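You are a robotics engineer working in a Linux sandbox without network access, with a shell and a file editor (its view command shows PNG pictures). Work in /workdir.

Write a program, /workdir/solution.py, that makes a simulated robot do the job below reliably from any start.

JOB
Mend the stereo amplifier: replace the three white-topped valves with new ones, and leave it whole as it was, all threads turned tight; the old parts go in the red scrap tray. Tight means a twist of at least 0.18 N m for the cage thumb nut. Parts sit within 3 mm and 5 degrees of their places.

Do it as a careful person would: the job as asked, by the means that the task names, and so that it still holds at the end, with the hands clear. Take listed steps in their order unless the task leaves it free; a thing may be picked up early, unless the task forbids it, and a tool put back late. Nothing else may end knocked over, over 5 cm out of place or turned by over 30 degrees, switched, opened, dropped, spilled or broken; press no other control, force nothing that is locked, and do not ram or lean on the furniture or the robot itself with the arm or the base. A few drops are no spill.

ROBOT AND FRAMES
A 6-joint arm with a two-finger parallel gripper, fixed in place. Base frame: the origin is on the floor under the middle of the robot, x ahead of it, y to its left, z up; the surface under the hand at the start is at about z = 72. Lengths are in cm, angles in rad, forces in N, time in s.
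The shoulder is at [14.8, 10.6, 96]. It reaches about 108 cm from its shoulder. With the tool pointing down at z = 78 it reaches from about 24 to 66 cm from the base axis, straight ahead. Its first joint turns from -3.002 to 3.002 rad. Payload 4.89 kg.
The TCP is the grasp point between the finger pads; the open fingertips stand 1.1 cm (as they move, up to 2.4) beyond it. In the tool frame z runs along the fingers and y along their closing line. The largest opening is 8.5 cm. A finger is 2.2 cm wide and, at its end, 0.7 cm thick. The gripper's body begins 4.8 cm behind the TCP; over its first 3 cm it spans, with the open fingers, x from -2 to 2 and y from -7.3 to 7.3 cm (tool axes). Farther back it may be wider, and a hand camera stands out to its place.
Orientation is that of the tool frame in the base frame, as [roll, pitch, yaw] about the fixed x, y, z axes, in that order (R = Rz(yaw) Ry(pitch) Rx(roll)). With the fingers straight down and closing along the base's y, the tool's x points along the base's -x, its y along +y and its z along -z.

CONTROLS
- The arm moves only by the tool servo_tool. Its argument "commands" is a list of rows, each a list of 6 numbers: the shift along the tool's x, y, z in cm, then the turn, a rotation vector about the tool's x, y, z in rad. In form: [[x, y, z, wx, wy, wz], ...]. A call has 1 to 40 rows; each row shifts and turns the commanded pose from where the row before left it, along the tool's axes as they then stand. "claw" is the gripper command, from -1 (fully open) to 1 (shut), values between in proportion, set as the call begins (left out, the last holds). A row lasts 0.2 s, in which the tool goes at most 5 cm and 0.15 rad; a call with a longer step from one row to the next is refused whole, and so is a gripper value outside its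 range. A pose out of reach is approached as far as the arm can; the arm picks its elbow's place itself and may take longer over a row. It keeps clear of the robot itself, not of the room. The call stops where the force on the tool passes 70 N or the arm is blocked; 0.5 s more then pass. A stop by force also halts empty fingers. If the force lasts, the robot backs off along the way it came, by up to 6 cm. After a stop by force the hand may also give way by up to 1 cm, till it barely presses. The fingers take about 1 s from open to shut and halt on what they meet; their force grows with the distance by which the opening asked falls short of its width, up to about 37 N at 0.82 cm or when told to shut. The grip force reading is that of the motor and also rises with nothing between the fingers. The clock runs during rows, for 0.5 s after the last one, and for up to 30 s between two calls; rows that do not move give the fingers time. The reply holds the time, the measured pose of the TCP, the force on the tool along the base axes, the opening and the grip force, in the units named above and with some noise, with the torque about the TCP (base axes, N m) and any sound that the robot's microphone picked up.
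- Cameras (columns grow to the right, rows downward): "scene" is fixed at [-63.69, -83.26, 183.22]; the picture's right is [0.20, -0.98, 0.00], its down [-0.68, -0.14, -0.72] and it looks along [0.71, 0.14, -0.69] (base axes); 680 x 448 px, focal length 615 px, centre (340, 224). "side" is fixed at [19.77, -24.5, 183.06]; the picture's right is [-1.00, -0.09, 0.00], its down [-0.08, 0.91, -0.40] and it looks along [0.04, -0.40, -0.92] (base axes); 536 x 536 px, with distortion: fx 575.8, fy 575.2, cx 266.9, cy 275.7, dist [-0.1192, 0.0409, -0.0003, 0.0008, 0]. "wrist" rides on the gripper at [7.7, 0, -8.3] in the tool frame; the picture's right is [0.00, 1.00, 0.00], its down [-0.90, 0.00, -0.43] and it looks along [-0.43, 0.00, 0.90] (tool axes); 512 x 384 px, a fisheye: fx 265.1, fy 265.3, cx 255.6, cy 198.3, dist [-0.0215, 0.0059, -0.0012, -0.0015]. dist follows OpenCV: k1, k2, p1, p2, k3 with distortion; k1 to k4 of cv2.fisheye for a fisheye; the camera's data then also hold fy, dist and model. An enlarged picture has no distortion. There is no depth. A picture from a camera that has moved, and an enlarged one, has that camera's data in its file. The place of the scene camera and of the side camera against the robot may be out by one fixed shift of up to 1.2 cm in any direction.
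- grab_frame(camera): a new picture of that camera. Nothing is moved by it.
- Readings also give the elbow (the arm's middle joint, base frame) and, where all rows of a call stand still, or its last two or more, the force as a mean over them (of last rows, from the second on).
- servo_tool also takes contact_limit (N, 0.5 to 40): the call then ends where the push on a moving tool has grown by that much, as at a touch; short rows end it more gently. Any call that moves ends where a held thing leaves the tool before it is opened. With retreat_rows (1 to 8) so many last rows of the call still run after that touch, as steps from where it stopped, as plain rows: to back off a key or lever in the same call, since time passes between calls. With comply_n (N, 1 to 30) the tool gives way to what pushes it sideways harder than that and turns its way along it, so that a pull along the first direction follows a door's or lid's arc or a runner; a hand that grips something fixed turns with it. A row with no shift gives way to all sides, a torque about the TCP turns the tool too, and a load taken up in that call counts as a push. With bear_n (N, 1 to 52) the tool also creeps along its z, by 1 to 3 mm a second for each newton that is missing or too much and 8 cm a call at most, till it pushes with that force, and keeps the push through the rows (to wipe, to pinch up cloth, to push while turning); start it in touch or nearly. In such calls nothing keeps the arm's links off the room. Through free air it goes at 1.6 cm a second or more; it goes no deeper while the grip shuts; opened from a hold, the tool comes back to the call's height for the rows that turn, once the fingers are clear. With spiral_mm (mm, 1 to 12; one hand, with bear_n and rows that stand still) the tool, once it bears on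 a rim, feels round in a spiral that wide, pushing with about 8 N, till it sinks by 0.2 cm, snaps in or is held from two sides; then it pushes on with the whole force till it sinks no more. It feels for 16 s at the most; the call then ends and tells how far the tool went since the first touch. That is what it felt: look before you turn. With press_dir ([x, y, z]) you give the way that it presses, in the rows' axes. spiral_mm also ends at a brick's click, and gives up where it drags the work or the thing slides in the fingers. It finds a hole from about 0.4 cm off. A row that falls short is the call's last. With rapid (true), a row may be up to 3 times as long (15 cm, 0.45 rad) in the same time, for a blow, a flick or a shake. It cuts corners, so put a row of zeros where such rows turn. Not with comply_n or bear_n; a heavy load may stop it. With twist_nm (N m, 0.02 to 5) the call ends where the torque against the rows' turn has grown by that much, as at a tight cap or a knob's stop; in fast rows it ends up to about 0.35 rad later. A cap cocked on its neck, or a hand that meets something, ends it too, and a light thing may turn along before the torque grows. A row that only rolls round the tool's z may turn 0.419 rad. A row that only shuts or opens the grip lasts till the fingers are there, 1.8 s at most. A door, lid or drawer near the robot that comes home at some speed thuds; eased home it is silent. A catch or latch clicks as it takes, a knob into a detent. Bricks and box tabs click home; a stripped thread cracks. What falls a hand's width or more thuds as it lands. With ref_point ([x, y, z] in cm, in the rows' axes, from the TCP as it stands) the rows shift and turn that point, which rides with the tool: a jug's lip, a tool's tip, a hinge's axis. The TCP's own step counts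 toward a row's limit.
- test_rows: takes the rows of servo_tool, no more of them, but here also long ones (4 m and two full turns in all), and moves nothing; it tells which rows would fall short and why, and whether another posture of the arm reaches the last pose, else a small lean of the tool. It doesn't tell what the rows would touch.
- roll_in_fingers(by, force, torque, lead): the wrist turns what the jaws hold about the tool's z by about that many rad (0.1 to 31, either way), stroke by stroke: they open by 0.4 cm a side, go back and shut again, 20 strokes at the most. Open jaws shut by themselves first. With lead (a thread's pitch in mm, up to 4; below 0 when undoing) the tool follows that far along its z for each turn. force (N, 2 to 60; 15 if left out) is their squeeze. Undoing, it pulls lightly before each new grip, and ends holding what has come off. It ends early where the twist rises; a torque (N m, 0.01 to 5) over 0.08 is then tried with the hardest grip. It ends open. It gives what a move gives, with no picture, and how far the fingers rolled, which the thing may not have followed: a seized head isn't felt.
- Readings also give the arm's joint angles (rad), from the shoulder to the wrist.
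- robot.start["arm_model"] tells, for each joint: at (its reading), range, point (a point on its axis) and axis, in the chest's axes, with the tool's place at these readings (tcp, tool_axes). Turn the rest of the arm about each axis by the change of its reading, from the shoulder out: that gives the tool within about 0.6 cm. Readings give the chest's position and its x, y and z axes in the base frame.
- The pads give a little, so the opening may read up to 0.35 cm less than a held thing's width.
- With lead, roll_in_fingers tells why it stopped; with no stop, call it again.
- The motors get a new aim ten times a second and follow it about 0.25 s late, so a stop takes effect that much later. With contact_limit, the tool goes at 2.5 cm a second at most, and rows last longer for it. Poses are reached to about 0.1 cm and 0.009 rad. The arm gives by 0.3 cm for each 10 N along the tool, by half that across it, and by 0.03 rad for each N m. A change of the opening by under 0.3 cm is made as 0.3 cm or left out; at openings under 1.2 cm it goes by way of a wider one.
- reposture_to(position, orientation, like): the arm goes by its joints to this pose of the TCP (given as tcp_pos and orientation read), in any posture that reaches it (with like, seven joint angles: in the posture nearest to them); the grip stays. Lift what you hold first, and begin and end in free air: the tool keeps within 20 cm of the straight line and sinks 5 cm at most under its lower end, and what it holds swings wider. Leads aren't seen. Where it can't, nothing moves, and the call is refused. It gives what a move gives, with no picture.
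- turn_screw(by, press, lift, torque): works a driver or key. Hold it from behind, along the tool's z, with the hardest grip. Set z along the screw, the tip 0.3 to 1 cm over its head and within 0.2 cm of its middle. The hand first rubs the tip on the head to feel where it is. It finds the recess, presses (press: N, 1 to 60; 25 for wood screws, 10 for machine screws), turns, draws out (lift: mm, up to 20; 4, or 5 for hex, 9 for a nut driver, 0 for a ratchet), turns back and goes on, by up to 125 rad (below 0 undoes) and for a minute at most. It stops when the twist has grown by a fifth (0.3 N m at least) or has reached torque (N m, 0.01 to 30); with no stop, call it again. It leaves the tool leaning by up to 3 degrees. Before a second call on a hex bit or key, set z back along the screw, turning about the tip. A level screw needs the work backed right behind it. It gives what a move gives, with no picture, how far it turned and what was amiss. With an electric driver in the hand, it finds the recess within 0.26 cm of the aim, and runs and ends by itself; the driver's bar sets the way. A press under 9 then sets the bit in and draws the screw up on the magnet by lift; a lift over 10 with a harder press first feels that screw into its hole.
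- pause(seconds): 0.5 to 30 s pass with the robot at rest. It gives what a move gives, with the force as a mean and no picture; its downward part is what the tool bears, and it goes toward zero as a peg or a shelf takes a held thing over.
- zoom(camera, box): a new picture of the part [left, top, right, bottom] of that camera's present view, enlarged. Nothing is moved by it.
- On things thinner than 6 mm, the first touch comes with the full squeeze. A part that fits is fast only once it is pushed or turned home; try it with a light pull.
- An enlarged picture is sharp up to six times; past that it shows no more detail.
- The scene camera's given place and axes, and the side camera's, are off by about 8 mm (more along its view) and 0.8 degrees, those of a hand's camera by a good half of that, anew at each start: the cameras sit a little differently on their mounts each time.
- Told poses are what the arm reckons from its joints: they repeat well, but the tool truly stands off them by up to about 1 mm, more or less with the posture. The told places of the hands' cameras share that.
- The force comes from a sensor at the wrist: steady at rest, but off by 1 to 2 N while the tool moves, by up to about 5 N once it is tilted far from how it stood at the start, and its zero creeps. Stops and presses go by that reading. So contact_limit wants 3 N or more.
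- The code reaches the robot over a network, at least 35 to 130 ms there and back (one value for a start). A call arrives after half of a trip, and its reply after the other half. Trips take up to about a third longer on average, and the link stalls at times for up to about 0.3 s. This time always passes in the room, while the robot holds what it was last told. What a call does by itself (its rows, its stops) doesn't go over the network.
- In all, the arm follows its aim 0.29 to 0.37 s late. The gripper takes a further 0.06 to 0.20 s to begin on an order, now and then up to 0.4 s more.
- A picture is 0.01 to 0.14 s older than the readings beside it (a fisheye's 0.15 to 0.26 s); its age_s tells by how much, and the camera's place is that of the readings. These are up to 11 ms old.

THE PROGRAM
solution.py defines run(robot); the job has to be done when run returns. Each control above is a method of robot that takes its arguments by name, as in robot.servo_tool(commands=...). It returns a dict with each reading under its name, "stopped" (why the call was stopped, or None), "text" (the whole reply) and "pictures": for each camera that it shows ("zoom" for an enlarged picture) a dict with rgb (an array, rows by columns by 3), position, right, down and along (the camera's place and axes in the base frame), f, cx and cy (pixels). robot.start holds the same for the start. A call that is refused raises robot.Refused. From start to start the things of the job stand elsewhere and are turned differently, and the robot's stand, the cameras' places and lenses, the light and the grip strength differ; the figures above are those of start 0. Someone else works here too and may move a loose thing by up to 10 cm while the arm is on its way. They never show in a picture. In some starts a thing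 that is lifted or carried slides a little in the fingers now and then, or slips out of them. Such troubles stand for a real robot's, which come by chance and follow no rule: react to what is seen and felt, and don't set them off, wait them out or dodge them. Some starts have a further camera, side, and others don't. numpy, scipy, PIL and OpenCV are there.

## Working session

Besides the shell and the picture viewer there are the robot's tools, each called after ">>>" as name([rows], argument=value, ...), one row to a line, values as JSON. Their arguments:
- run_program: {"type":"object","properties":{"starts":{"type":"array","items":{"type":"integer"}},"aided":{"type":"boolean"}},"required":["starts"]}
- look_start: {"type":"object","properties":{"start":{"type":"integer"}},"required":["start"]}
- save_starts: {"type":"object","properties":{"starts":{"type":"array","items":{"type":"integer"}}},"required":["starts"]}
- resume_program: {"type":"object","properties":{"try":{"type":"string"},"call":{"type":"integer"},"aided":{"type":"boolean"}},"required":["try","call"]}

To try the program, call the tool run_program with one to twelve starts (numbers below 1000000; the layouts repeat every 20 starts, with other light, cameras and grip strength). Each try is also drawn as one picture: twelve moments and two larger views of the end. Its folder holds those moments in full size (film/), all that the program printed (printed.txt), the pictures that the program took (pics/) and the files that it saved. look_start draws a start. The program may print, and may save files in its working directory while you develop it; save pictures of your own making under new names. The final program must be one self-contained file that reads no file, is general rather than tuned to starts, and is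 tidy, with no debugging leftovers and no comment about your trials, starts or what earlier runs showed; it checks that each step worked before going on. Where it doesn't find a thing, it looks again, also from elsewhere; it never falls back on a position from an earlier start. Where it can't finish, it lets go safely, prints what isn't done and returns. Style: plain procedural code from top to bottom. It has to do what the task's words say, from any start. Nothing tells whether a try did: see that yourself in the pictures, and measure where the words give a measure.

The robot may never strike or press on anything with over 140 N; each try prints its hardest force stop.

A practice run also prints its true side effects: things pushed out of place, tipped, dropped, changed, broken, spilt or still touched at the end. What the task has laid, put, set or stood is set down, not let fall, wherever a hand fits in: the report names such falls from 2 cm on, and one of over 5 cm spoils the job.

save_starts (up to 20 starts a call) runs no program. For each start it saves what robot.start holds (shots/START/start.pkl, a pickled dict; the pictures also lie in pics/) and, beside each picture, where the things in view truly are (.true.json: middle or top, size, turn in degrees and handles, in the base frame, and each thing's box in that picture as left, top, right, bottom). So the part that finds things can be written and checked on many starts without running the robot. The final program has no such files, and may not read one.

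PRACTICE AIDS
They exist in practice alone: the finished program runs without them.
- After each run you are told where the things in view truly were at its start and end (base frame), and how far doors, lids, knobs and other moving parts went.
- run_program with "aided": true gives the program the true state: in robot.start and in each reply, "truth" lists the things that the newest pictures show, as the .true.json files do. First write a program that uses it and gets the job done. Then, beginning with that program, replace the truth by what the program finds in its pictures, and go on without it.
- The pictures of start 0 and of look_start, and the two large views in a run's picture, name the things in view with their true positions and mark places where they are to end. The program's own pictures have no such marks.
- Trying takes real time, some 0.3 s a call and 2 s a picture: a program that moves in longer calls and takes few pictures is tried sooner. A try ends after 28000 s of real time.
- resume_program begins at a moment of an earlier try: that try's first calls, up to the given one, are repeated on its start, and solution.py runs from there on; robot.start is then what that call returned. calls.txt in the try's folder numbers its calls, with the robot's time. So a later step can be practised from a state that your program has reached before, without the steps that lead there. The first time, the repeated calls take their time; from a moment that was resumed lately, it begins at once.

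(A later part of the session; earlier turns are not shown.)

>>> run_program(starts=[211,300,301,302,303,304,305,306,307,308,309,310])

```text
start 211: the program ran to its end; ended at 1063 s after 534 calls; force stops 0; side effects: none; picture: runs/032_start211/film.png
truly, at the start (base frame, cm): valve cage middle [26.2, -50.2, 86.4], turned -135.0 degrees; mirror-topped valve middle [58.7, -33.9, 79.6], turned -135.0 degrees; mirror-topped valve middle [54.8, -37.8, 79.6], turned -135.0 degrees; mirror-topped valve middle [24.5, -51.8, 84.4], turned -135.0 degrees; mirror-topped valve middle [50.9, -41.7, 79.6], turned -135.0 degrees; cage thumb nut middle [33.8, -42.6, 90.6], turned -135.0 degrees; cage thumb nut middle [18.5, -57.8, 90.6], turned -135.0 degrees; white-topped valve middle [31.1, -45.3, 84.4], turned -135.0 degrees; white-topped valve middle [27.8, -48.6, 84.4], turned -135.0 degrees; white-topped valve middle [21.3, -55.1, 84.4], turned -135.0 degrees; scrap top [13.1, -79.5, 75.2], turned -135.0 degrees; stereo amplifier middle [28.6, -52.7, 83.1], turned -135.0 degrees; beige repair board middle [28.3, -52.3, 74.0], turned -135.0 degrees
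truly, at the end (base frame, cm): valve cage middle [26.2, -50.2, 86.4], turned -135.0 degrees; mirror-topped valve middle [31.1, -45.4, 84.4], turned -135.0 degrees; mirror-topped valve middle [27.8, -48.6, 84.4], turned -135.0 degrees; mirror-topped valve middle [24.5, -51.8, 84.4], turned -135.0 degrees; mirror-topped valve middle [21.3, -55.1, 84.4], turned -135.0 degrees; cage thumb nut middle [33.8, -42.6, 90.6], turned -168.0 degrees; cage thumb nut middle [18.5, -57.9, 90.6], turned -138.0 degrees; white-topped valve middle [10.1, -83.3, 76.8], turned 46.0 degrees; white-topped valve middle [13.0, -79.5, 76.8], turned 46.0 degrees; white-topped valve middle [16.3, -76.2, 76.8], turned 46.0 degrees; scrap top [13.1, -79.6, 75.2], turned -135.0 degrees; stereo amplifier middle [28.6, -52.7, 83.1], turned -135.0 degrees; beige repair board middle [28.3, -52.3, 74.0], turned -135.0 degrees; red scrap tray middle [13.1, -79.6, 76.5], turned -135.0 degrees; leaflet middle [50.1, -73.9, 85.3], turned -131.0 degrees
truly, parts that move: badge press plunger slides from 0 (shut) to 31 (open) mm: -0 at the start, -0 to -0 on the way, -0 at the end; badge die slide slides from 0 (shut) to 100 (open) mm: 0 at the start, 0 to 0 on the way, 0 at the end
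Setback in fit_cage: a part slipped out of the fingers.
A thumb nut is tightened to 0.25 N m.
A thumb nut is tightened to 0.27 N m.
The three valves are replaced and the amplifier is closed.

start 300: the program ran to its end; ended at 1013 s after 526 calls; force stops 0; side effects: none; picture: runs/032_start300/film.png
truly, at the start (base frame, cm): valve cage middle [22.6, -60.8, 86.4], turned -135.0 degrees; mirror-topped valve middle [55.2, -44.5, 79.6], turned -135.0 degrees; mirror-topped valve middle [51.3, -48.4, 79.6], turned -135.0 degrees; mirror-topped valve middle [21.0, -62.4, 84.4], turned -135.0 degrees; mirror-topped valve middle [47.4, -52.3, 79.6], turned -135.0 degrees; cage thumb nut middle [30.3, -53.2, 90.6], turned -135.0 degrees; cage thumb nut middle [15.0, -68.4, 90.6], turned -135.0 degrees; white-topped valve middle [27.5, -55.9, 84.4], turned -135.0 degrees; white-topped valve middle [24.3, -59.2, 84.4], turned -135.0 degrees; white-topped valve middle [17.8, -65.7, 84.4], turned -135.0 degrees; scrap top [9.6, -90.2, 75.2], turned -135.0 degrees
truly, at the end (base frame, cm): valve cage middle [22.7, -60.8, 86.4], turned -135.0 degrees; mirror-topped valve middle [27.5, -55.9, 84.4], turned -135.0 degrees; mirror-topped valve middle [24.3, -59.2, 84.4], turned -135.0 degrees; mirror-topped valve middle [21.0, -62.4, 84.4], turned -135.0 degrees; mirror-topped valve middle [17.8, -65.7, 84.3], turned -135.0 degrees; cage thumb nut middle [30.3, -53.2, 90.6], turned -161.0 degrees; cage thumb nut middle [15.0, -68.5, 90.6], turned -139.0 degrees; white-topped valve middle [5.7, -94.7, 76.8], turned 45.0 degrees; white-topped valve middle [9.7, -89.9, 76.8], turned -135.0 degrees; white-topped valve middle [12.7, -86.8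, 76.8], turned -135.0 degrees; scrap top [9.6, -90.2, 75.2], turned -135.0 degrees; stereo amplifier middle [25.1, -63.3, 83.1], turned -135.0 degrees; beige repair board middle [24.8, -62.9, 74.0], turned -135.0 degrees; red scrap tray middle [9.6, -90.2, 76.5], turned -135.0 degrees; leaflet middle [48.1, -82.7, 85.3], turned -137.0 degrees
truly, parts that move: badge press plunger slides from 0 (shut) to 31 (open) mm: -0 at the start, -0 to -0 on the way, -0 at the end; badge die slide slides from 0 (shut) to 100 (open) mm: 0 at the start, 0 to 0 on the way, 0 at the end
A thumb nut is tightened to 0.24 N m.
A thumb nut is tightened to 0.30 N m.
The three valves are replaced and the amplifier is closed.

start 301: the program ran to its end; ended at 1073 s after 518 calls; force stops 0; side effects: none; picture: runs/032_start301/film.png
truly, at the start (base frame, cm): valve cage middle [29.7, -46.7, 86.4], turned -135.0 degrees; mirror-topped valve middle [62.2, -30.4, 79.6], turned -135.0 degrees; mirror-topped valve middle [58.3, -34.3, 79.6], turned -135.0 degrees; mirror-topped valve middle [28.1, -48.3, 84.4], turned -135.0 degrees; mirror-topped valve middle [54.5, -38.2, 79.6], turned -135.0 degrees; cage thumb nut middle [37.3, -39.0, 90.6], turned -135.0 degrees; cage thumb nut middle [22.1, -54.3, 90.6], turned -135.0 degrees; white-topped valve middle [34.6, -41.8, 84.4], turned -135.0 degrees; white-topped valve middle [31.3, -45.0, 84.4], turned -135.0 degrees; white-topped valve middle [24.8, -51.5, 84.4], turned -135.0 degrees; scrap top [16.6, -76.0, 75.2], turned -135.0 degrees; stereo amplifier middle [32.2, -49.1, 83.1], turned -135.0 degrees; beige repair board middle [31.8, -48.8, 74.0], turned -135.0 degrees
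truly, at the end (base frame, cm): valve cage middle [29.7, -46.5, 86.4], turned -136.0 degrees; mirror-topped valve middle [34.6, -41.8, 84.3], turned -135.0 degrees; mirror-topped valve middle [31.4, -45.0, 84.4], turned -135.0 degrees; mirror-topped valve middle [28.1, -48.3, 84.4], turned -135.0 degrees; mirror-topped valve middle [24.8, -51.5, 84.3], turned -135.0 degrees; cage thumb nut middle [37.4, -39.0, 90.6], turned -169.0 degrees; cage thumb nut middle [22.1, -54.3, 90.6], turned -147.0 degrees; white-topped valve middle [13.5, -79.9, 76.8], turned 46.0 degrees; white-topped valve middle [16.8, -76.3, 76.8], turned 46.0 degrees; white-topped valve middle [19.9, -72.5, 76.8], turned 46.0 degrees; scrap top [16.6, -76.0, 75.2], turned -135.0 degrees; stereo amplifier middle [32.2, -49.1, 83.1], turned -135.0 degrees; beige repair board middle [31.8, -48.8, 74.0], turned -135.0 degrees; red scrap tray middle [16.6, -76.0, 76.5], turned -135.0 degrees; leaflet middle [52.6, -74.0, 85.3], turned -132.0 degrees
truly, parts that move: badge press plunger slides from 0 (shut) to 31 (open) mm: -0 at the start, -0 to -0 on the way, -0 at the end; badge die slide slides from 0 (shut) to 100 (open) mm: 0 at the start, 0 to 0 on the way, 0 at the end
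A thumb nut is tightened to 0.36 N m.
A thumb nut is tightened to 0.23 N m.
The three valves are replaced and the amplifier is closed.

start 302: the program ran to its end; ended at 1172 s after 638 calls; force stops 0; side effects: none; picture: runs/032_start302/film.png
truly, at the start (base frame, cm): valve cage middle [26.2, -64.3, 86.4], turned -135.0 degrees; mirror-topped valve middle [58.7, -48.1, 79.6], turned -135.0 degrees; mirror-topped valve middle [54.8, -52.0, 79.6], turned -135.0 degrees; mirror-topped valve middle [24.5, -66.0, 84.4], turned -135.0 degrees; mirror-topped valve middle [50.9, -55.9, 79.6], turned -135.0 degrees; cage thumb nut middle [33.8, -56.7, 90.6], turned -135.0 degrees; cage thumb nut middle [18.5, -72.0, 90.6], turned -135.0 degrees; white-topped valve middle [31.0, -59.5, 84.4], turned -135.0 degrees; white-topped valve middle [27.8, -62.7, 84.4], turned -135.0 degrees; white-topped valve middle [21.3, -69.2, 84.4], turned -135.0 degrees; scrap top [13.1, -93.7, 75.2], turned -135.0 degrees
truly, at the end (base frame, cm): valve cage middle [26.1, -64.4, 86.4], turned -135.0 degrees; mirror-topped valve middle [31.0, -59.5, 84.3], turned -135.0 degrees; mirror-topped valve middle [27.8, -62.7, 84.3], turned -135.0 degrees; mirror-topped valve middle [24.5, -66.0, 84.4], turned -135.0 degrees; mirror-topped valve middle [21.3, -69.2, 84.3], turned -135.0 degrees; cage thumb nut middle [33.8, -56.7, 90.6], turned -15.0 degrees; cage thumb nut middle [18.5, -72.0, 90.6], turned -148.0 degrees; white-topped valve middle [10.2, -96.7, 76.8], turned -130.0 degrees; white-topped valve middle [13.2, -93.7, 76.8], turned -134.0 degrees; white-topped valve middle [16.9, -89.6, 76.7], turned -134.0 degrees; scrap top [13.1, -93.7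, 75.2], turned -135.0 degrees; stereo amplifier middle [28.6, -66.8, 83.1], turned -135.0 degrees; beige repair board middle [28.3, -66.5, 74.0], turned -135.0 degrees; red scrap tray middle [13.1, -93.7, 76.5], turned -135.0 degrees; leaflet middle [52.2, -86.4, 85.3], turned -127.0 degrees
truly, parts that move: badge press plunger slides from 0 (shut) to 31 (open) mm: -0 at the start, -0 to -0 on the way, -0 at the end; badge die slide slides from 0 (shut) to 100 (open) mm: 0 at the start, 0 to 0 on the way, 0 at the end
Setback in fit_nut: a part slipped out of the fingers.
Setback in fit_nut: a part slipped out of the fingers.
Setback in fit_nut: a part slipped out of the fingers.
A thumb nut is tightened to 0.25 N m.
A thumb nut is tightened to 0.33 N m.
The three valves are replaced and the amplifier is closed.

start 303: the program ran to its end; ended at 999 s after 511 calls; force stops 0; side effects: none; picture: runs/032_start303/film.png
truly, at the start (base frame, cm): valve cage middle [26.2, -57.3, 86.4], turned -135.0 degrees; mirror-topped valve middle [58.7, -41.0, 79.6], turned -135.0 degrees; mirror-topped valve middle [54.8, -44.9, 79.6], turned -135.0 degrees; mirror-topped valve middle [24.5, -58.9, 84.4], turned -135.0 degrees; mirror-topped valve middle [50.9, -48.8, 79.6], turned -135.0 degrees; cage thumb nut middle [33.8, -49.6, 90.6], turned -135.0 degrees; cage thumb nut middle [18.5, -64.9, 90.6], turned -135.0 degrees; white-topped valve middle [31.0, -52.4, 84.4], turned -135.0 degrees; white-topped valve middle [27.8, -55.6, 84.4], turned -135.0 degrees; white-topped valve middle [21.3, -62.2, 84.4], turned -135.0 degrees; scrap top [13.1, -86.6, 75.2], turned -135.0 degrees; stereo amplifier middle [28.6, -59.8, 83.1], turned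 -135.0 degrees; beige repair board middle [28.3, -59.4, 74.0], turned -135.0 degrees
truly, at the end (base frame, cm): valve cage middle [26.2, -57.2, 86.4], turned -135.0 degrees; mirror-topped valve middle [31.0, -52.4, 84.3], turned -135.0 degrees; mirror-topped valve middle [27.8, -55.7, 84.4], turned -135.0 degrees; mirror-topped valve middle [24.5, -58.9, 84.4], turned -135.0 degrees; mirror-topped valve middle [21.3, -62.2, 84.3], turned -135.0 degrees; cage thumb nut middle [33.8, -49.6, 90.6], turned -170.0 degrees; cage thumb nut middle [18.5, -64.9, 90.6], turned -143.0 degrees; white-topped valve middle [10.0, -90.0, 76.8], turned -133.0 degrees; white-topped valve middle [12.9, -87.1, 76.8], turned 46.0 degrees; white-topped valve middle [16.3, -83.2, 76.8], turned 45.0 degrees; scrap top [13.1, -86.6, 75.2], turned -135.0 degrees; stereo amplifier middle [28.6, -59.8, 83.1], turned -135.0 degrees; beige repair board middle [28.3, -59.4, 74.0], turned -135.0 degrees; red scrap tray middle [13.1, -86.6, 76.5], turned -135.0 degrees; leaflet middle [47.1, -83.4, 85.3], turned -143.0 degrees
truly, parts that move: badge press plunger slides from 0 (shut) to 31 (open) mm: -0 at the start, -0 to -0 on the way, -0 at the end; badge die slide slides from 0 (shut) to 100 (open) mm: 0 at the start, 0 to 0 on the way, 0 at the end
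A thumb nut is tightened to 0.31 N m.
A thumb nut is tightened to 0.25 N m.
The three valves are replaced and the amplifier is closed.

start 304: the program ran to its end; ended at 1031 s after 518 calls; force stops 0; side effects: none; picture: runs/032_start304/film.png
truly, at the start (base frame, cm): valve cage middle [33.2, -57.3, 86.4], turned -135.0 degrees; mirror-topped valve middle [65.8, -41.0, 79.6], turned -135.0 degrees; mirror-topped valve middle [61.9, -44.9, 79.6], turned -135.0 degrees; mirror-topped valve middle [31.6, -58.9, 84.4], turned -135.0 degrees; mirror-topped valve middle [58.0, -48.8, 79.6], turned -135.0 degrees; cage thumb nut middle [40.9, -49.6, 90.6], turned -135.0 degrees; cage thumb nut middle [25.6, -64.9, 90.6], turned -135.0 degrees; white-topped valve middle [38.1, -52.4, 84.4], turned -135.0 degrees; white-topped valve middle [34.9, -55.6, 84.4], turned -135.0 degrees; white-topped valve middle [28.4, -62.1, 84.4], turned -135.0 degrees; scrap top [20.2, -86.6, 75.2], turned -135.0 degrees; stereo amplifier middle [35.7, -59.7, 83.1], turned -135.0 degrees
truly, at the end (base frame, cm): valve cage middle [33.2, -57.2, 86.4], turned -135.0 degrees; mirror-topped valve middle [38.1, -52.4, 84.3], turned -135.0 degrees; mirror-topped valve middle [34.9, -55.6, 84.3], turned -135.0 degrees; mirror-topped valve middle [31.6, -58.9, 84.4], turned -135.0 degrees; mirror-topped valve middle [28.4, -62.2, 84.4], turned -135.0 degrees; cage thumb nut middle [40.9, -49.6, 90.6], turned -170.0 degrees; cage thumb nut middle [25.6, -64.9, 90.6], turned -154.0 degrees; white-topped valve middle [17.5, -89.9, 76.8], turned -134.0 degrees; white-topped valve middle [21.4, -85.6, 76.8], turned -133.0 degrees; white-topped valve middle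 [23.6, -83.2, 76.8], turned -134.0 degrees; scrap top [20.2, -86.6, 75.2], turned -135.0 degrees; stereo amplifier middle [35.7, -59.7, 83.1], turned -135.0 degrees; beige repair board middle [35.4, -59.4, 74.0], turned -135.0 degrees; red scrap tray middle [20.2, -86.6, 76.5], turned -135.0 degrees; leaflet middle [58.2, -79.7, 85.3], turned -142.0 degrees
truly, parts that move: badge press plunger slides from 0 (shut) to 31 (open) mm: -0 at the start, -0 to -0 on the way, -0 at the end; badge die slide slides from 0 (shut) to 100 (open) mm: 0 at the start, 0 to 0 on the way, 0 at the end
A thumb nut is tightened to 0.28 N m.
A thumb nut is tightened to 0.32 N m.
The three valves are replaced and the amplifier is closed.

start 305: the program ran to its end; ended at 983 s after 512 calls; force stops 0; side effects: none; picture: runs/032_start305/film.png
truly, at the start (base frame, cm): valve cage middle [22.6, -60.8, 86.4], turned -135.0 degrees; mirror-topped valve middle [55.2, -44.5, 79.6], turned -135.0 degrees; mirror-topped valve middle [51.3, -48.4, 79.6], turned -135.0 degrees; mirror-topped valve middle [21.0, -62.4, 84.4], turned -135.0 degrees; mirror-topped valve middle [47.4, -52.3, 79.6], turned -135.0 degrees; cage thumb nut middle [30.3, -53.2, 90.6], turned -135.0 degrees; cage thumb nut middle [15.0, -68.4, 90.6], turned -135.0 degrees; white-topped valve middle [27.5, -55.9, 84.4], turned -135.0 degrees; white-topped valve middle [24.3, -59.2, 84.4], turned -135.0 degrees; white-topped valve middle [17.8, -65.7, 84.4], turned -135.0 degrees; scrap top [9.6, -90.2, 75.2], turned -135.0 degrees; stereo amplifier middle [25.1, -63.3, 83.1], turned -135.0 degrees; beige repair board middle [24.8, -62.9, 74.0], turned -135.0 degrees; leaflet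 middle [47.3, -83.4, 85.3], turned -130.0 degrees
truly, at the end (base frame, cm): valve cage middle [22.6, -60.8, 86.4], turned -135.0 degrees; mirror-topped valve middle [27.5, -55.9, 84.3], turned -135.0 degrees; mirror-topped valve middle [24.3, -59.2, 84.3], turned -135.0 degrees; mirror-topped valve middle [21.0, -62.4, 84.4], turned -135.0 degrees; mirror-topped valve middle [17.8, -65.7, 84.4], turned -135.0 degrees; cage thumb nut middle [30.3, -53.2, 90.6], turned -161.0 degrees; cage thumb nut middle [15.0, -68.4, 90.6], turned -135.0 degrees; white-topped valve middle [6.6, -94.0, 76.8], turned 46.0 degrees; white-topped valve middle [9.4, -90.6, 76.8], turned 46.0 degrees; white-topped valve middle [12.9, -87.1, 76.8], turned 46.0 degrees; scrap top [9.6, -90.2, 75.2], turned -135.0 degrees; stereo amplifier middle [25.1, -63.3, 83.1], turned -135.0 degrees; beige repair board middle [24.8, -62.9, 74.0], turned -135.0 degrees; red scrap tray middle [9.6, -90.2, 76.5], turned -135.0 degrees; leaflet middle [47.3, -83.4, 85.3], turned -130.0 degrees
truly, parts that move: badge press plunger slides from 0 (shut) to 31 (open) mm: -0 at the start, -0 to -0 on the way, -0 at the end; badge die slide slides from 0 (shut) to 100 (open) mm: 0 at the start, 0 to 0 on the way, 0 at the end
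A thumb nut is tightened to 0.35 N m.
A thumb nut is tightened to 0.24 N m.
The three valves are replaced and the amplifier is closed.

start 306: the program ran to its end; ended at 1078 s after 558 calls; force stops 0; side effects: none; picture: runs/032_start306/film.png
truly, at the start (base frame, cm): valve cage middle [22.6, -46.7, 86.4], turned -135.0 degrees; mirror-topped valve middle [55.2, -30.4, 79.6], turned -135.0 degrees; mirror-topped valve middle [51.3, -34.3, 79.6], turned -135.0 degrees; mirror-topped valve middle [21.0, -48.3, 84.4], turned -135.0 degrees; mirror-topped valve middle [47.4, -38.2, 79.6], turned -135.0 degrees; cage thumb nut middle [30.3, -39.0, 90.6], turned -135.0 degrees; cage thumb nut middle [15.0, -54.3, 90.6], turned -135.0 degrees; white-topped valve middle [27.5, -41.8, 84.4], turned -135.0 degrees; white-topped valve middle [24.3, -45.0, 84.4], turned -135.0 degrees; white-topped valve middle [17.8, -51.5, 84.4], turned -135.0 degrees; scrap top [9.6, -76.0, 75.2], turned -135.0 degrees
truly, at the end (base frame, cm): valve cage middle [22.7, -46.7, 86.4], turned -135.0 degrees; mirror-topped valve middle [27.5, -41.8, 84.3], turned -135.0 degrees; mirror-topped valve middle [24.3, -45.0, 84.4], turned -135.0 degrees; mirror-topped valve middle [21.0, -48.3, 84.4], turned -135.0 degrees; mirror-topped valve middle [17.8, -51.5, 84.4], turned -136.0 degrees; cage thumb nut middle [30.3, -39.0, 90.6], turned -163.0 degrees; cage thumb nut middle [15.0, -54.3, 90.6], turned -178.0 degrees; white-topped valve middle [6.5, -79.8, 76.8], turned 45.0 degrees; white-topped valve middle [9.5, -76.6, 76.8], turned 45.0 degrees; white-topped valve middle [12.8, -72.6, 76.8], turned 45.0 degrees; scrap top [9.6, -76.0, 75.2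], turned -135.0 degrees; stereo amplifier middle [25.1, -49.1, 83.1], turned -135.0 degrees; beige repair board middle [24.8, -48.8, 74.0], turned -135.0 degrees; red scrap tray middle [9.6, -76.0, 76.5], turned -135.0 degrees; leaflet middle [47.4, -70.8, 85.3], turned -138.0 degrees
truly, parts that move: badge press plunger slides from 0 (shut) to 31 (open) mm: -0 at the start, -0 to -0 on the way, -0 at the end; badge die slide slides from 0 (shut) to 100 (open) mm: 0 at the start, 0 to 0 on the way, 0 at the end
A thumb nut is tightened to 0.34 N m.
Setback in fit_nut: a nut has moved.
A thumb nut is tightened to 0.29 N m.
The three valves are replaced and the amplifier is closed.

start 307: the program ran to its end; ended at 1029 s after 528 calls; force stops 0; side effects: none; picture: runs/032_start307/film.png
truly, at the start (base frame, cm): valve cage middle [33.2, -57.3, 86.4], turned -135.0 degrees; mirror-topped valve middle [65.8, -41.0, 79.6], turned -135.0 degrees; mirror-topped valve middle [61.9, -44.9, 79.6], turned -135.0 degrees; mirror-topped valve middle [31.6, -58.9, 84.4], turned -135.0 degrees; mirror-topped valve middle [58.0, -48.8, 79.6], turned -135.0 degrees; cage thumb nut middle [40.9, -49.6, 90.6], turned -135.0 degrees; cage thumb nut middle [25.6, -64.9, 90.6], turned -135.0 degrees; white-topped valve middle [38.1, -52.4, 84.4], turned -135.0 degrees; white-topped valve middle [34.9, -55.6, 84.4], turned -135.0 degrees; white-topped valve middle [28.4, -62.1, 84.4], turned -135.0 degrees; scrap top [20.2, -86.6, 75.2], turned -135.0 degrees
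truly, at the end (base frame, cm): valve cage middle [33.1, -57.2, 86.4], turned -135.0 degrees; mirror-topped valve middle [38.1, -52.4, 84.3], turned -135.0 degrees; mirror-topped valve middle [34.8, -55.6, 84.4], turned -135.0 degrees; mirror-topped valve middle [31.6, -58.9, 84.4], turned -135.0 degrees; mirror-topped valve middle [28.3, -62.1, 84.3], turned -135.0 degrees; cage thumb nut middle [40.9, -49.6, 90.6], turned -170.0 degrees; cage thumb nut middle [25.6, -64.9, 90.6], turned -157.0 degrees; white-topped valve middle [17.5, -89.7, 76.8], turned -134.0 degrees; white-topped valve middle [19.9, -86.4, 76.8], turned 45.0 degrees; white-topped valve middle [23.5, -83.3, 76.8], turned -134.0 degrees; scrap top [20.2, -86.6, 75.2], turned -135.0 degrees; stereo amplifier middle [35.7, -59.7, 83.1], turned -135.0 degrees; beige repair board middle [35.4, -59.4, 74.0], turned -135.0 degrees; red scrap tray middle [20.2, -86.6, 76.5], turned -135.0 degrees
truly, parts that move: badge press plunger slides from 0 (shut) to 31 (open) mm: -0 at the start, -0 to -0 on the way, -0 at the end; badge die slide slides from 0 (shut) to 100 (open) mm: 0 at the start, 0 to 0 on the way, 0 at the end
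A thumb nut is tightened to 0.28 N m.
A thumb nut is tightened to 0.28 N m.
The three valves are replaced and the amplifier is closed.

start 308: the program ran to its end; ended at 1070 s after 525 calls; force stops 0; side effects: none; picture: runs/032_start308/film.png
truly, at the start (base frame, cm): valve cage middle [36.8, -60.8, 86.4], turned -135.0 degrees; mirror-topped valve middle [69.3, -44.5, 79.6], turned -135.0 degrees; mirror-topped valve middle [65.4, -48.4, 79.6], turned -135.0 degrees; mirror-topped valve middle [35.2, -62.4, 84.4], turned -135.0 degrees; mirror-topped valve middle [61.5, -52.3, 79.6], turned -135.0 degrees; cage thumb nut middle [44.4, -53.2, 90.6], turned -135.0 degrees; cage thumb nut middle [29.1, -68.4, 90.6], turned -135.0 degrees; white-topped valve middle [41.7, -55.9, 84.4], turned -135.0 degrees; white-topped valve middle [38.4, -59.2, 84.4], turned -135.0 degrees; white-topped valve middle [31.9, -65.7, 84.4], turned -135.0 degrees; scrap top [23.7, -90.2, 75.2], turned -135.0 degrees
truly, at the end (base frame, cm): valve cage middle [36.7, -60.8, 86.4], turned -135.0 degrees; mirror-topped valve middle [41.6, -55.9, 84.3], turned -135.0 degrees; mirror-topped valve middle [38.4, -59.2, 84.3], turned -135.0 degrees; mirror-topped valve middle [35.1, -62.4, 84.4], turned -135.0 degrees; mirror-topped valve middle [31.9, -65.7, 84.3], turned -135.0 degrees; cage thumb nut middle [44.4, -53.2, 90.6], turned -162.0 degrees; cage thumb nut middle [29.1, -68.4, 90.6], turned -156.0 degrees; white-topped valve middle [20.7, -93.7, 76.8], turned -134.0 degrees; white-topped valve middle [23.9, -90.3, 76.8], turned -134.0 degrees; white-topped valve middle [27.3, -86.9, 76.8], turned -134.0 degrees; scrap top [23.7, -90.2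, 75.2], turned -135.0 degrees; stereo amplifier middle [39.2, -63.3, 83.1], turned -135.0 degrees; beige repair board middle [38.9, -62.9, 74.0], turned -135.0 degrees; red scrap tray middle [23.7, -90.2, 76.5], turned -135.0 degrees; leaflet middle [62.6, -81.5, 85.3], turned -140.0 degrees
truly, parts that move: badge press plunger slides from 0 (shut) to 31 (open) mm: -0 at the start, -0 to -0 on the way, -0 at the end; badge die slide slides from 0 (shut) to 100 (open) mm: 0 at the start, 0 to 0 on the way, 0 at the end
A thumb nut is tightened to 0.23 N m.
A thumb nut is tightened to 0.29 N m.
The three valves are replaced and the amplifier is closed.

start 309: the program ran to its end; ended at 1020 s after 537 calls; force stops 0; side effects: none; picture: runs/032_start309/film.png
truly, at the start (base frame, cm): valve cage middle [36.8, -60.8, 86.4], turned -135.0 degrees; mirror-topped valve middle [69.3, -44.5, 79.6], turned -135.0 degrees; mirror-topped valve middle [65.4, -48.4, 79.6], turned -135.0 degrees; mirror-topped valve middle [35.2, -62.4, 84.4], turned -135.0 degrees; mirror-topped valve middle [61.5, -52.3, 79.6], turned -135.0 degrees; cage thumb nut middle [44.4, -53.2, 90.6], turned -135.0 degrees; cage thumb nut middle [29.1, -68.4, 90.6], turned -135.0 degrees; white-topped valve middle [41.7, -55.9, 84.4], turned -135.0 degrees; white-topped valve middle [38.4, -59.2, 84.4], turned -135.0 degrees; white-topped valve middle [31.9, -65.7, 84.4], turned -135.0 degrees; scrap top [23.7, -90.2, 75.2], turned -135.0 degrees; stereo amplifier middle [39.3, -63.3, 83.1], turned -135.0 degrees
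truly, at the end (base frame, cm): valve cage middle [36.7, -60.8, 86.4], turned -135.0 degrees; mirror-topped valve middle [41.6, -55.9, 84.3], turned -135.0 degrees; mirror-topped valve middle [38.4, -59.2, 84.3], turned -135.0 degrees; mirror-topped valve middle [35.1, -62.4, 84.4], turned -135.0 degrees; mirror-topped valve middle [31.9, -65.7, 84.3], turned -135.0 degrees; cage thumb nut middle [44.4, -53.2, 90.6], turned -171.0 degrees; cage thumb nut middle [29.1, -68.4, 90.6], turned -158.0 degrees; white-topped valve middle [20.9, -93.3, 76.8], turned -136.0 degrees; white-topped valve middle [24.3, -89.6, 76.7], turned -130.0 degrees; white-topped valve middle [27.0, -86.7, 76.8], turned -134.0 degrees; scrap top [23.7, -90.2, 75.2], turned -135.0 degrees; stereo amplifier middle [39.2, -63.3, 83.1], turned -135.0 degrees; beige repair board middle [38.9, -62.9, 74.0], turned -135.0 degrees; red scrap tray middle [23.7, -90.2, 76.5], turned -135.0 degrees; leaflet middle [57.9, -83.6, 85.3], turned -133.0 degrees
truly, parts that move: badge press plunger slides from 0 (shut) to 31 (open) mm: -0 at the start, -0 to -0 on the way, -0 at the end; badge die slide slides from 0 (shut) to 100 (open) mm: 0 at the start, 0 to 0 on the way, 0 at the end
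A thumb nut is tightened to 0.29 N m.
A thumb nut is tightened to 0.28 N m.
The three valves are replaced and the amplifier is closed.

start 310: the program ran to its end; ended at 1133 s after 590 calls; force stops 0; side effects: none; picture: runs/032_start310/film.png
truly, at the start (base frame, cm): valve cage middle [29.7, -60.8, 86.4], turned -135.0 degrees; mirror-topped valve middle [62.2, -44.5, 79.6], turned -135.0 degrees; mirror-topped valve middle [58.3, -48.4, 79.6], turned -135.0 degrees; mirror-topped valve middle [28.1, -62.4, 84.4], turned -135.0 degrees; mirror-topped valve middle [54.5, -52.3, 79.6], turned -135.0 degrees; cage thumb nut middle [37.3, -53.2, 90.6], turned -135.0 degrees; cage thumb nut middle [22.1, -68.4, 90.6], turned -135.0 degrees; white-topped valve middle [34.6, -55.9, 84.4], turned -135.0 degrees; white-topped valve middle [31.3, -59.2, 84.4], turned -135.0 degrees; white-topped valve middle [24.8, -65.7, 84.4], turned -135.0 degrees; scrap top [16.6, -90.2, 75.2], turned -135.0 degrees
truly, at the end (base frame, cm): valve cage middle [29.8, -60.8, 86.4], turned -135.0 degrees; mirror-topped valve middle [34.6, -55.9, 84.3], turned -135.0 degrees; mirror-topped valve middle [31.3, -59.2, 84.4], turned -135.0 degrees; mirror-topped valve middle [28.1, -62.4, 84.4], turned -135.0 degrees; mirror-topped valve middle [24.8, -65.7, 84.3], turned -135.0 degrees; cage thumb nut middle [37.3, -53.2, 90.6], turned -173.0 degrees; cage thumb nut middle [22.1, -68.4, 90.6], turned -147.0 degrees; white-topped valve middle [13.8, -93.6, 76.8], turned -134.0 degrees; white-topped valve middle [16.7, -90.4, 76.8], turned 46.0 degrees; white-topped valve middle [19.9, -86.8, 76.8], turned -134.0 degrees; scrap top [16.6, -90.2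, 75.2], turned -135.0 degrees; stereo amplifier middle [32.2, -63.3, 83.1], turned -135.0 degrees; beige repair board middle [31.8, -62.9, 74.0], turned -135.0 degrees; red scrap tray middle [16.6, -90.2, 76.5], turned -135.0 degrees; leaflet middle [52.5, -84.5, 85.3], turned -131.0 degrees
truly, parts that move: badge press plunger slides from 0 (shut) to 31 (open) mm: -0 at the start, -0 to -0 on the way, -0 at the end; badge die slide slides from 0 (shut) to 100 (open) mm: 0 at the start, 0 to 0 on the way, 0 at the end
Setback in fit_cage: the cage has moved.
Setback in fit_cage: the cage was not found.
A thumb nut is tightened to 0.30 N m.
A thumb nut is tightened to 0.26 N m.
The three valves are replaced and the amplifier is closed.
```

```bash
cd /workdir; cmp solution.py dev/solution_run032.py && echo same; python3 - <<'E'
from PIL import Image, ImageDraw
import glob
ds=sorted(glob.glob('runs/032_*')); W=Image.new('RGB',(4*400,3*330))
for i,d in enumerate(ds):
    im=Image.open(sorted(glob.glob(d+'/film/*.png'))[-1]).convert('RGB'); im=im.resize((400,int(400*im.height/im.width))); ImageDraw.Draw(im).text((3,3),d[-3:],fill=(255,255,0)); W.paste(im,(i%4*400,i//4*im.height))
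W.crop((0,0,1600,3*im.height)).save('v/m.png')
E
```

```text
same
```

View /workdir/runs/032_start302/film.png

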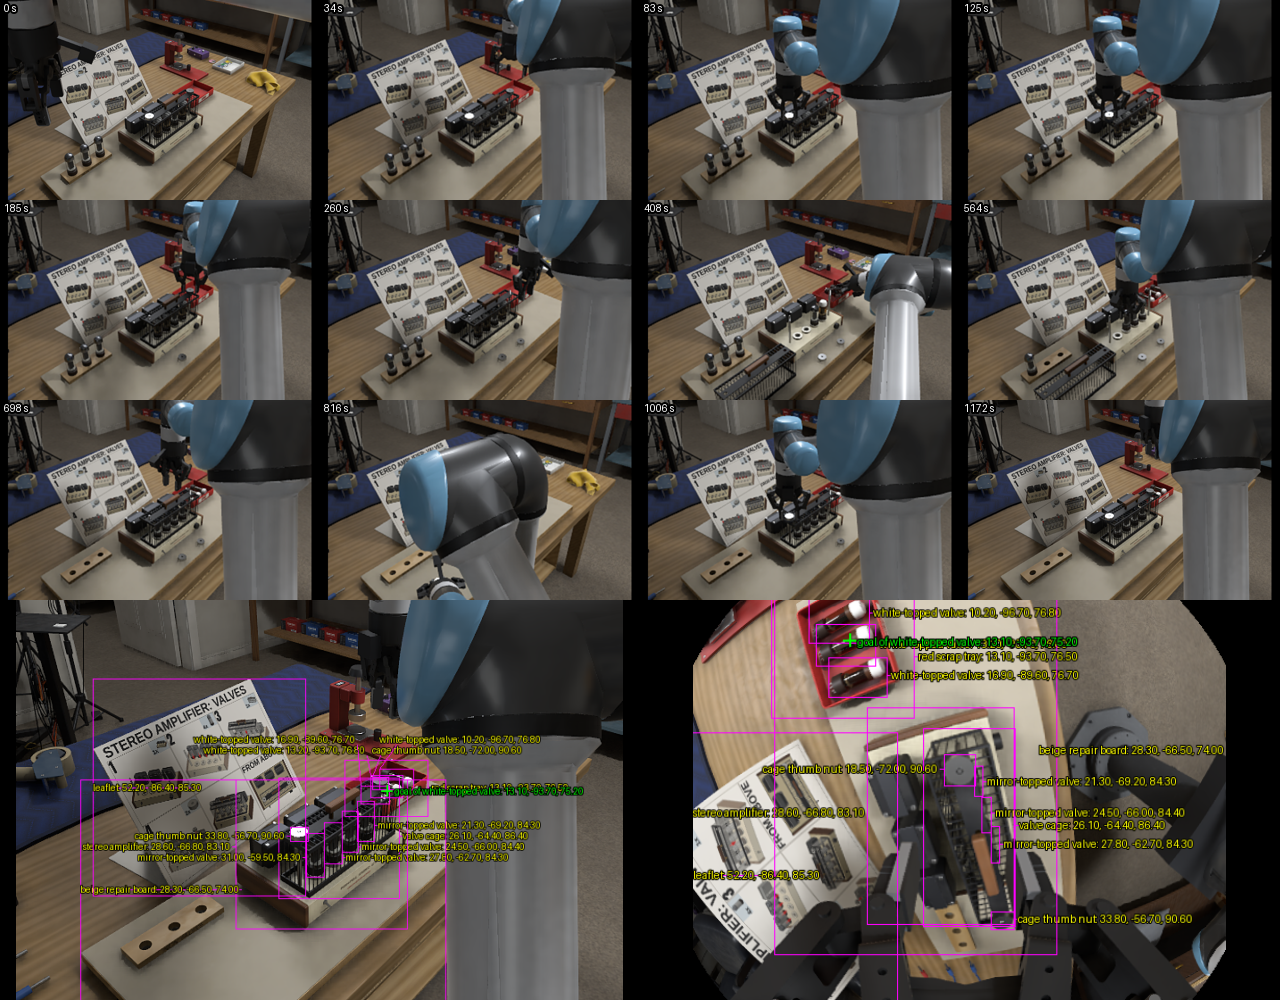

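View /workdir/v/m.png

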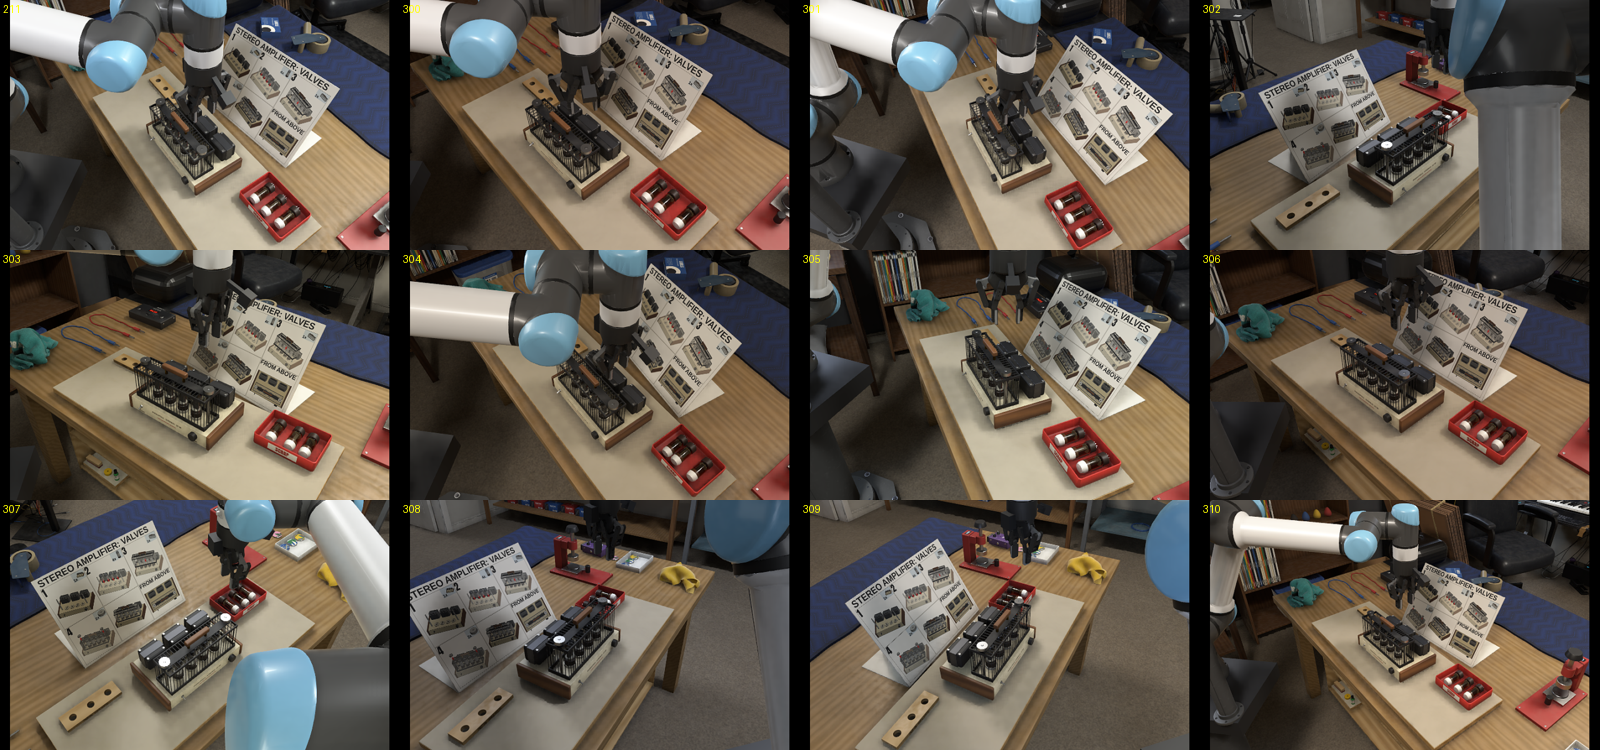

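```bash
cd /workdir && cmp solution.py dev/solution_run032.py && echo same && wc -l solution.py && ls runs/032_start310 runs/032_start310/pics | head -100 && cat runs/032_start310/printed.txt
```

```text
same
1318 solution.py
runs/032_start310:
calls.txt
film
film.png
pics
printed.txt
solution.py

runs/032_start310/pics:
000_scene.json
000_scene.png
000_side.json
000_side.png
000_wrist.json
000_wrist.png
012_wrist.json
012_wrist.png
014_zoom.json
014_zoom.png
015_zoom.json
015_zoom.png
018_zoom.json
018_zoom.png
021_zoom.json
021_zoom.png
025_zoom.json
025_zoom.png
027_zoom.json
027_zoom.png
031_zoom.json
031_zoom.png
036_zoom.json
036_zoom.png
046_wrist.json
046_wrist.png
050_wrist.json
050_wrist.png
053_wrist.json
053_wrist.png
061_zoom.json
061_zoom.png
119_zoom.json
119_zoom.png
172_zoom.json
172_zoom.png
174_zoom.json
174_zoom.png
192_zoom.json
192_zoom.png
194_zoom.json
194_zoom.png
197_zoom.json
197_zoom.png
199_zoom.json
199_zoom.png
201_zoom.json
201_zoom.png
217_wrist.json
217_wrist.png
227_zoom.json
227_zoom.png
230_zoom.json
230_zoom.png
246_wrist.json
246_wrist.png
256_zoom.json
256_zoom.png
259_zoom.json
259_zoom.png
275_wrist.json
275_wrist.png
285_zoom.json
285_zoom.png
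288_zoom.json
288_zoom.png
291_zoom.json
291_zoom.png
317_zoom.json
317_zoom.png
320_zoom.json
320_zoom.png
348_zoom.json
348_zoom.png
351_zoom.json
351_zoom.png
380_zoom.json
380_zoom.png
382_zoom.json
382_zoom.png
389_zoom.json
389_zoom.png
395_zoom.json
395_zoom.png
398_zoom.json
398_zoom.png
402_wrist.json
402_wrist.png
404_zoom.json
404_zoom.png
406_zoom.json
Setback in fit_cage: the cage has moved.
Setback in fit_cage: the cage was not found.
A thumb nut is tightened to 0.30 N m.
A thumb nut is tightened to 0.26 N m.
The three valves are replaced and the amplifier is closed.
```

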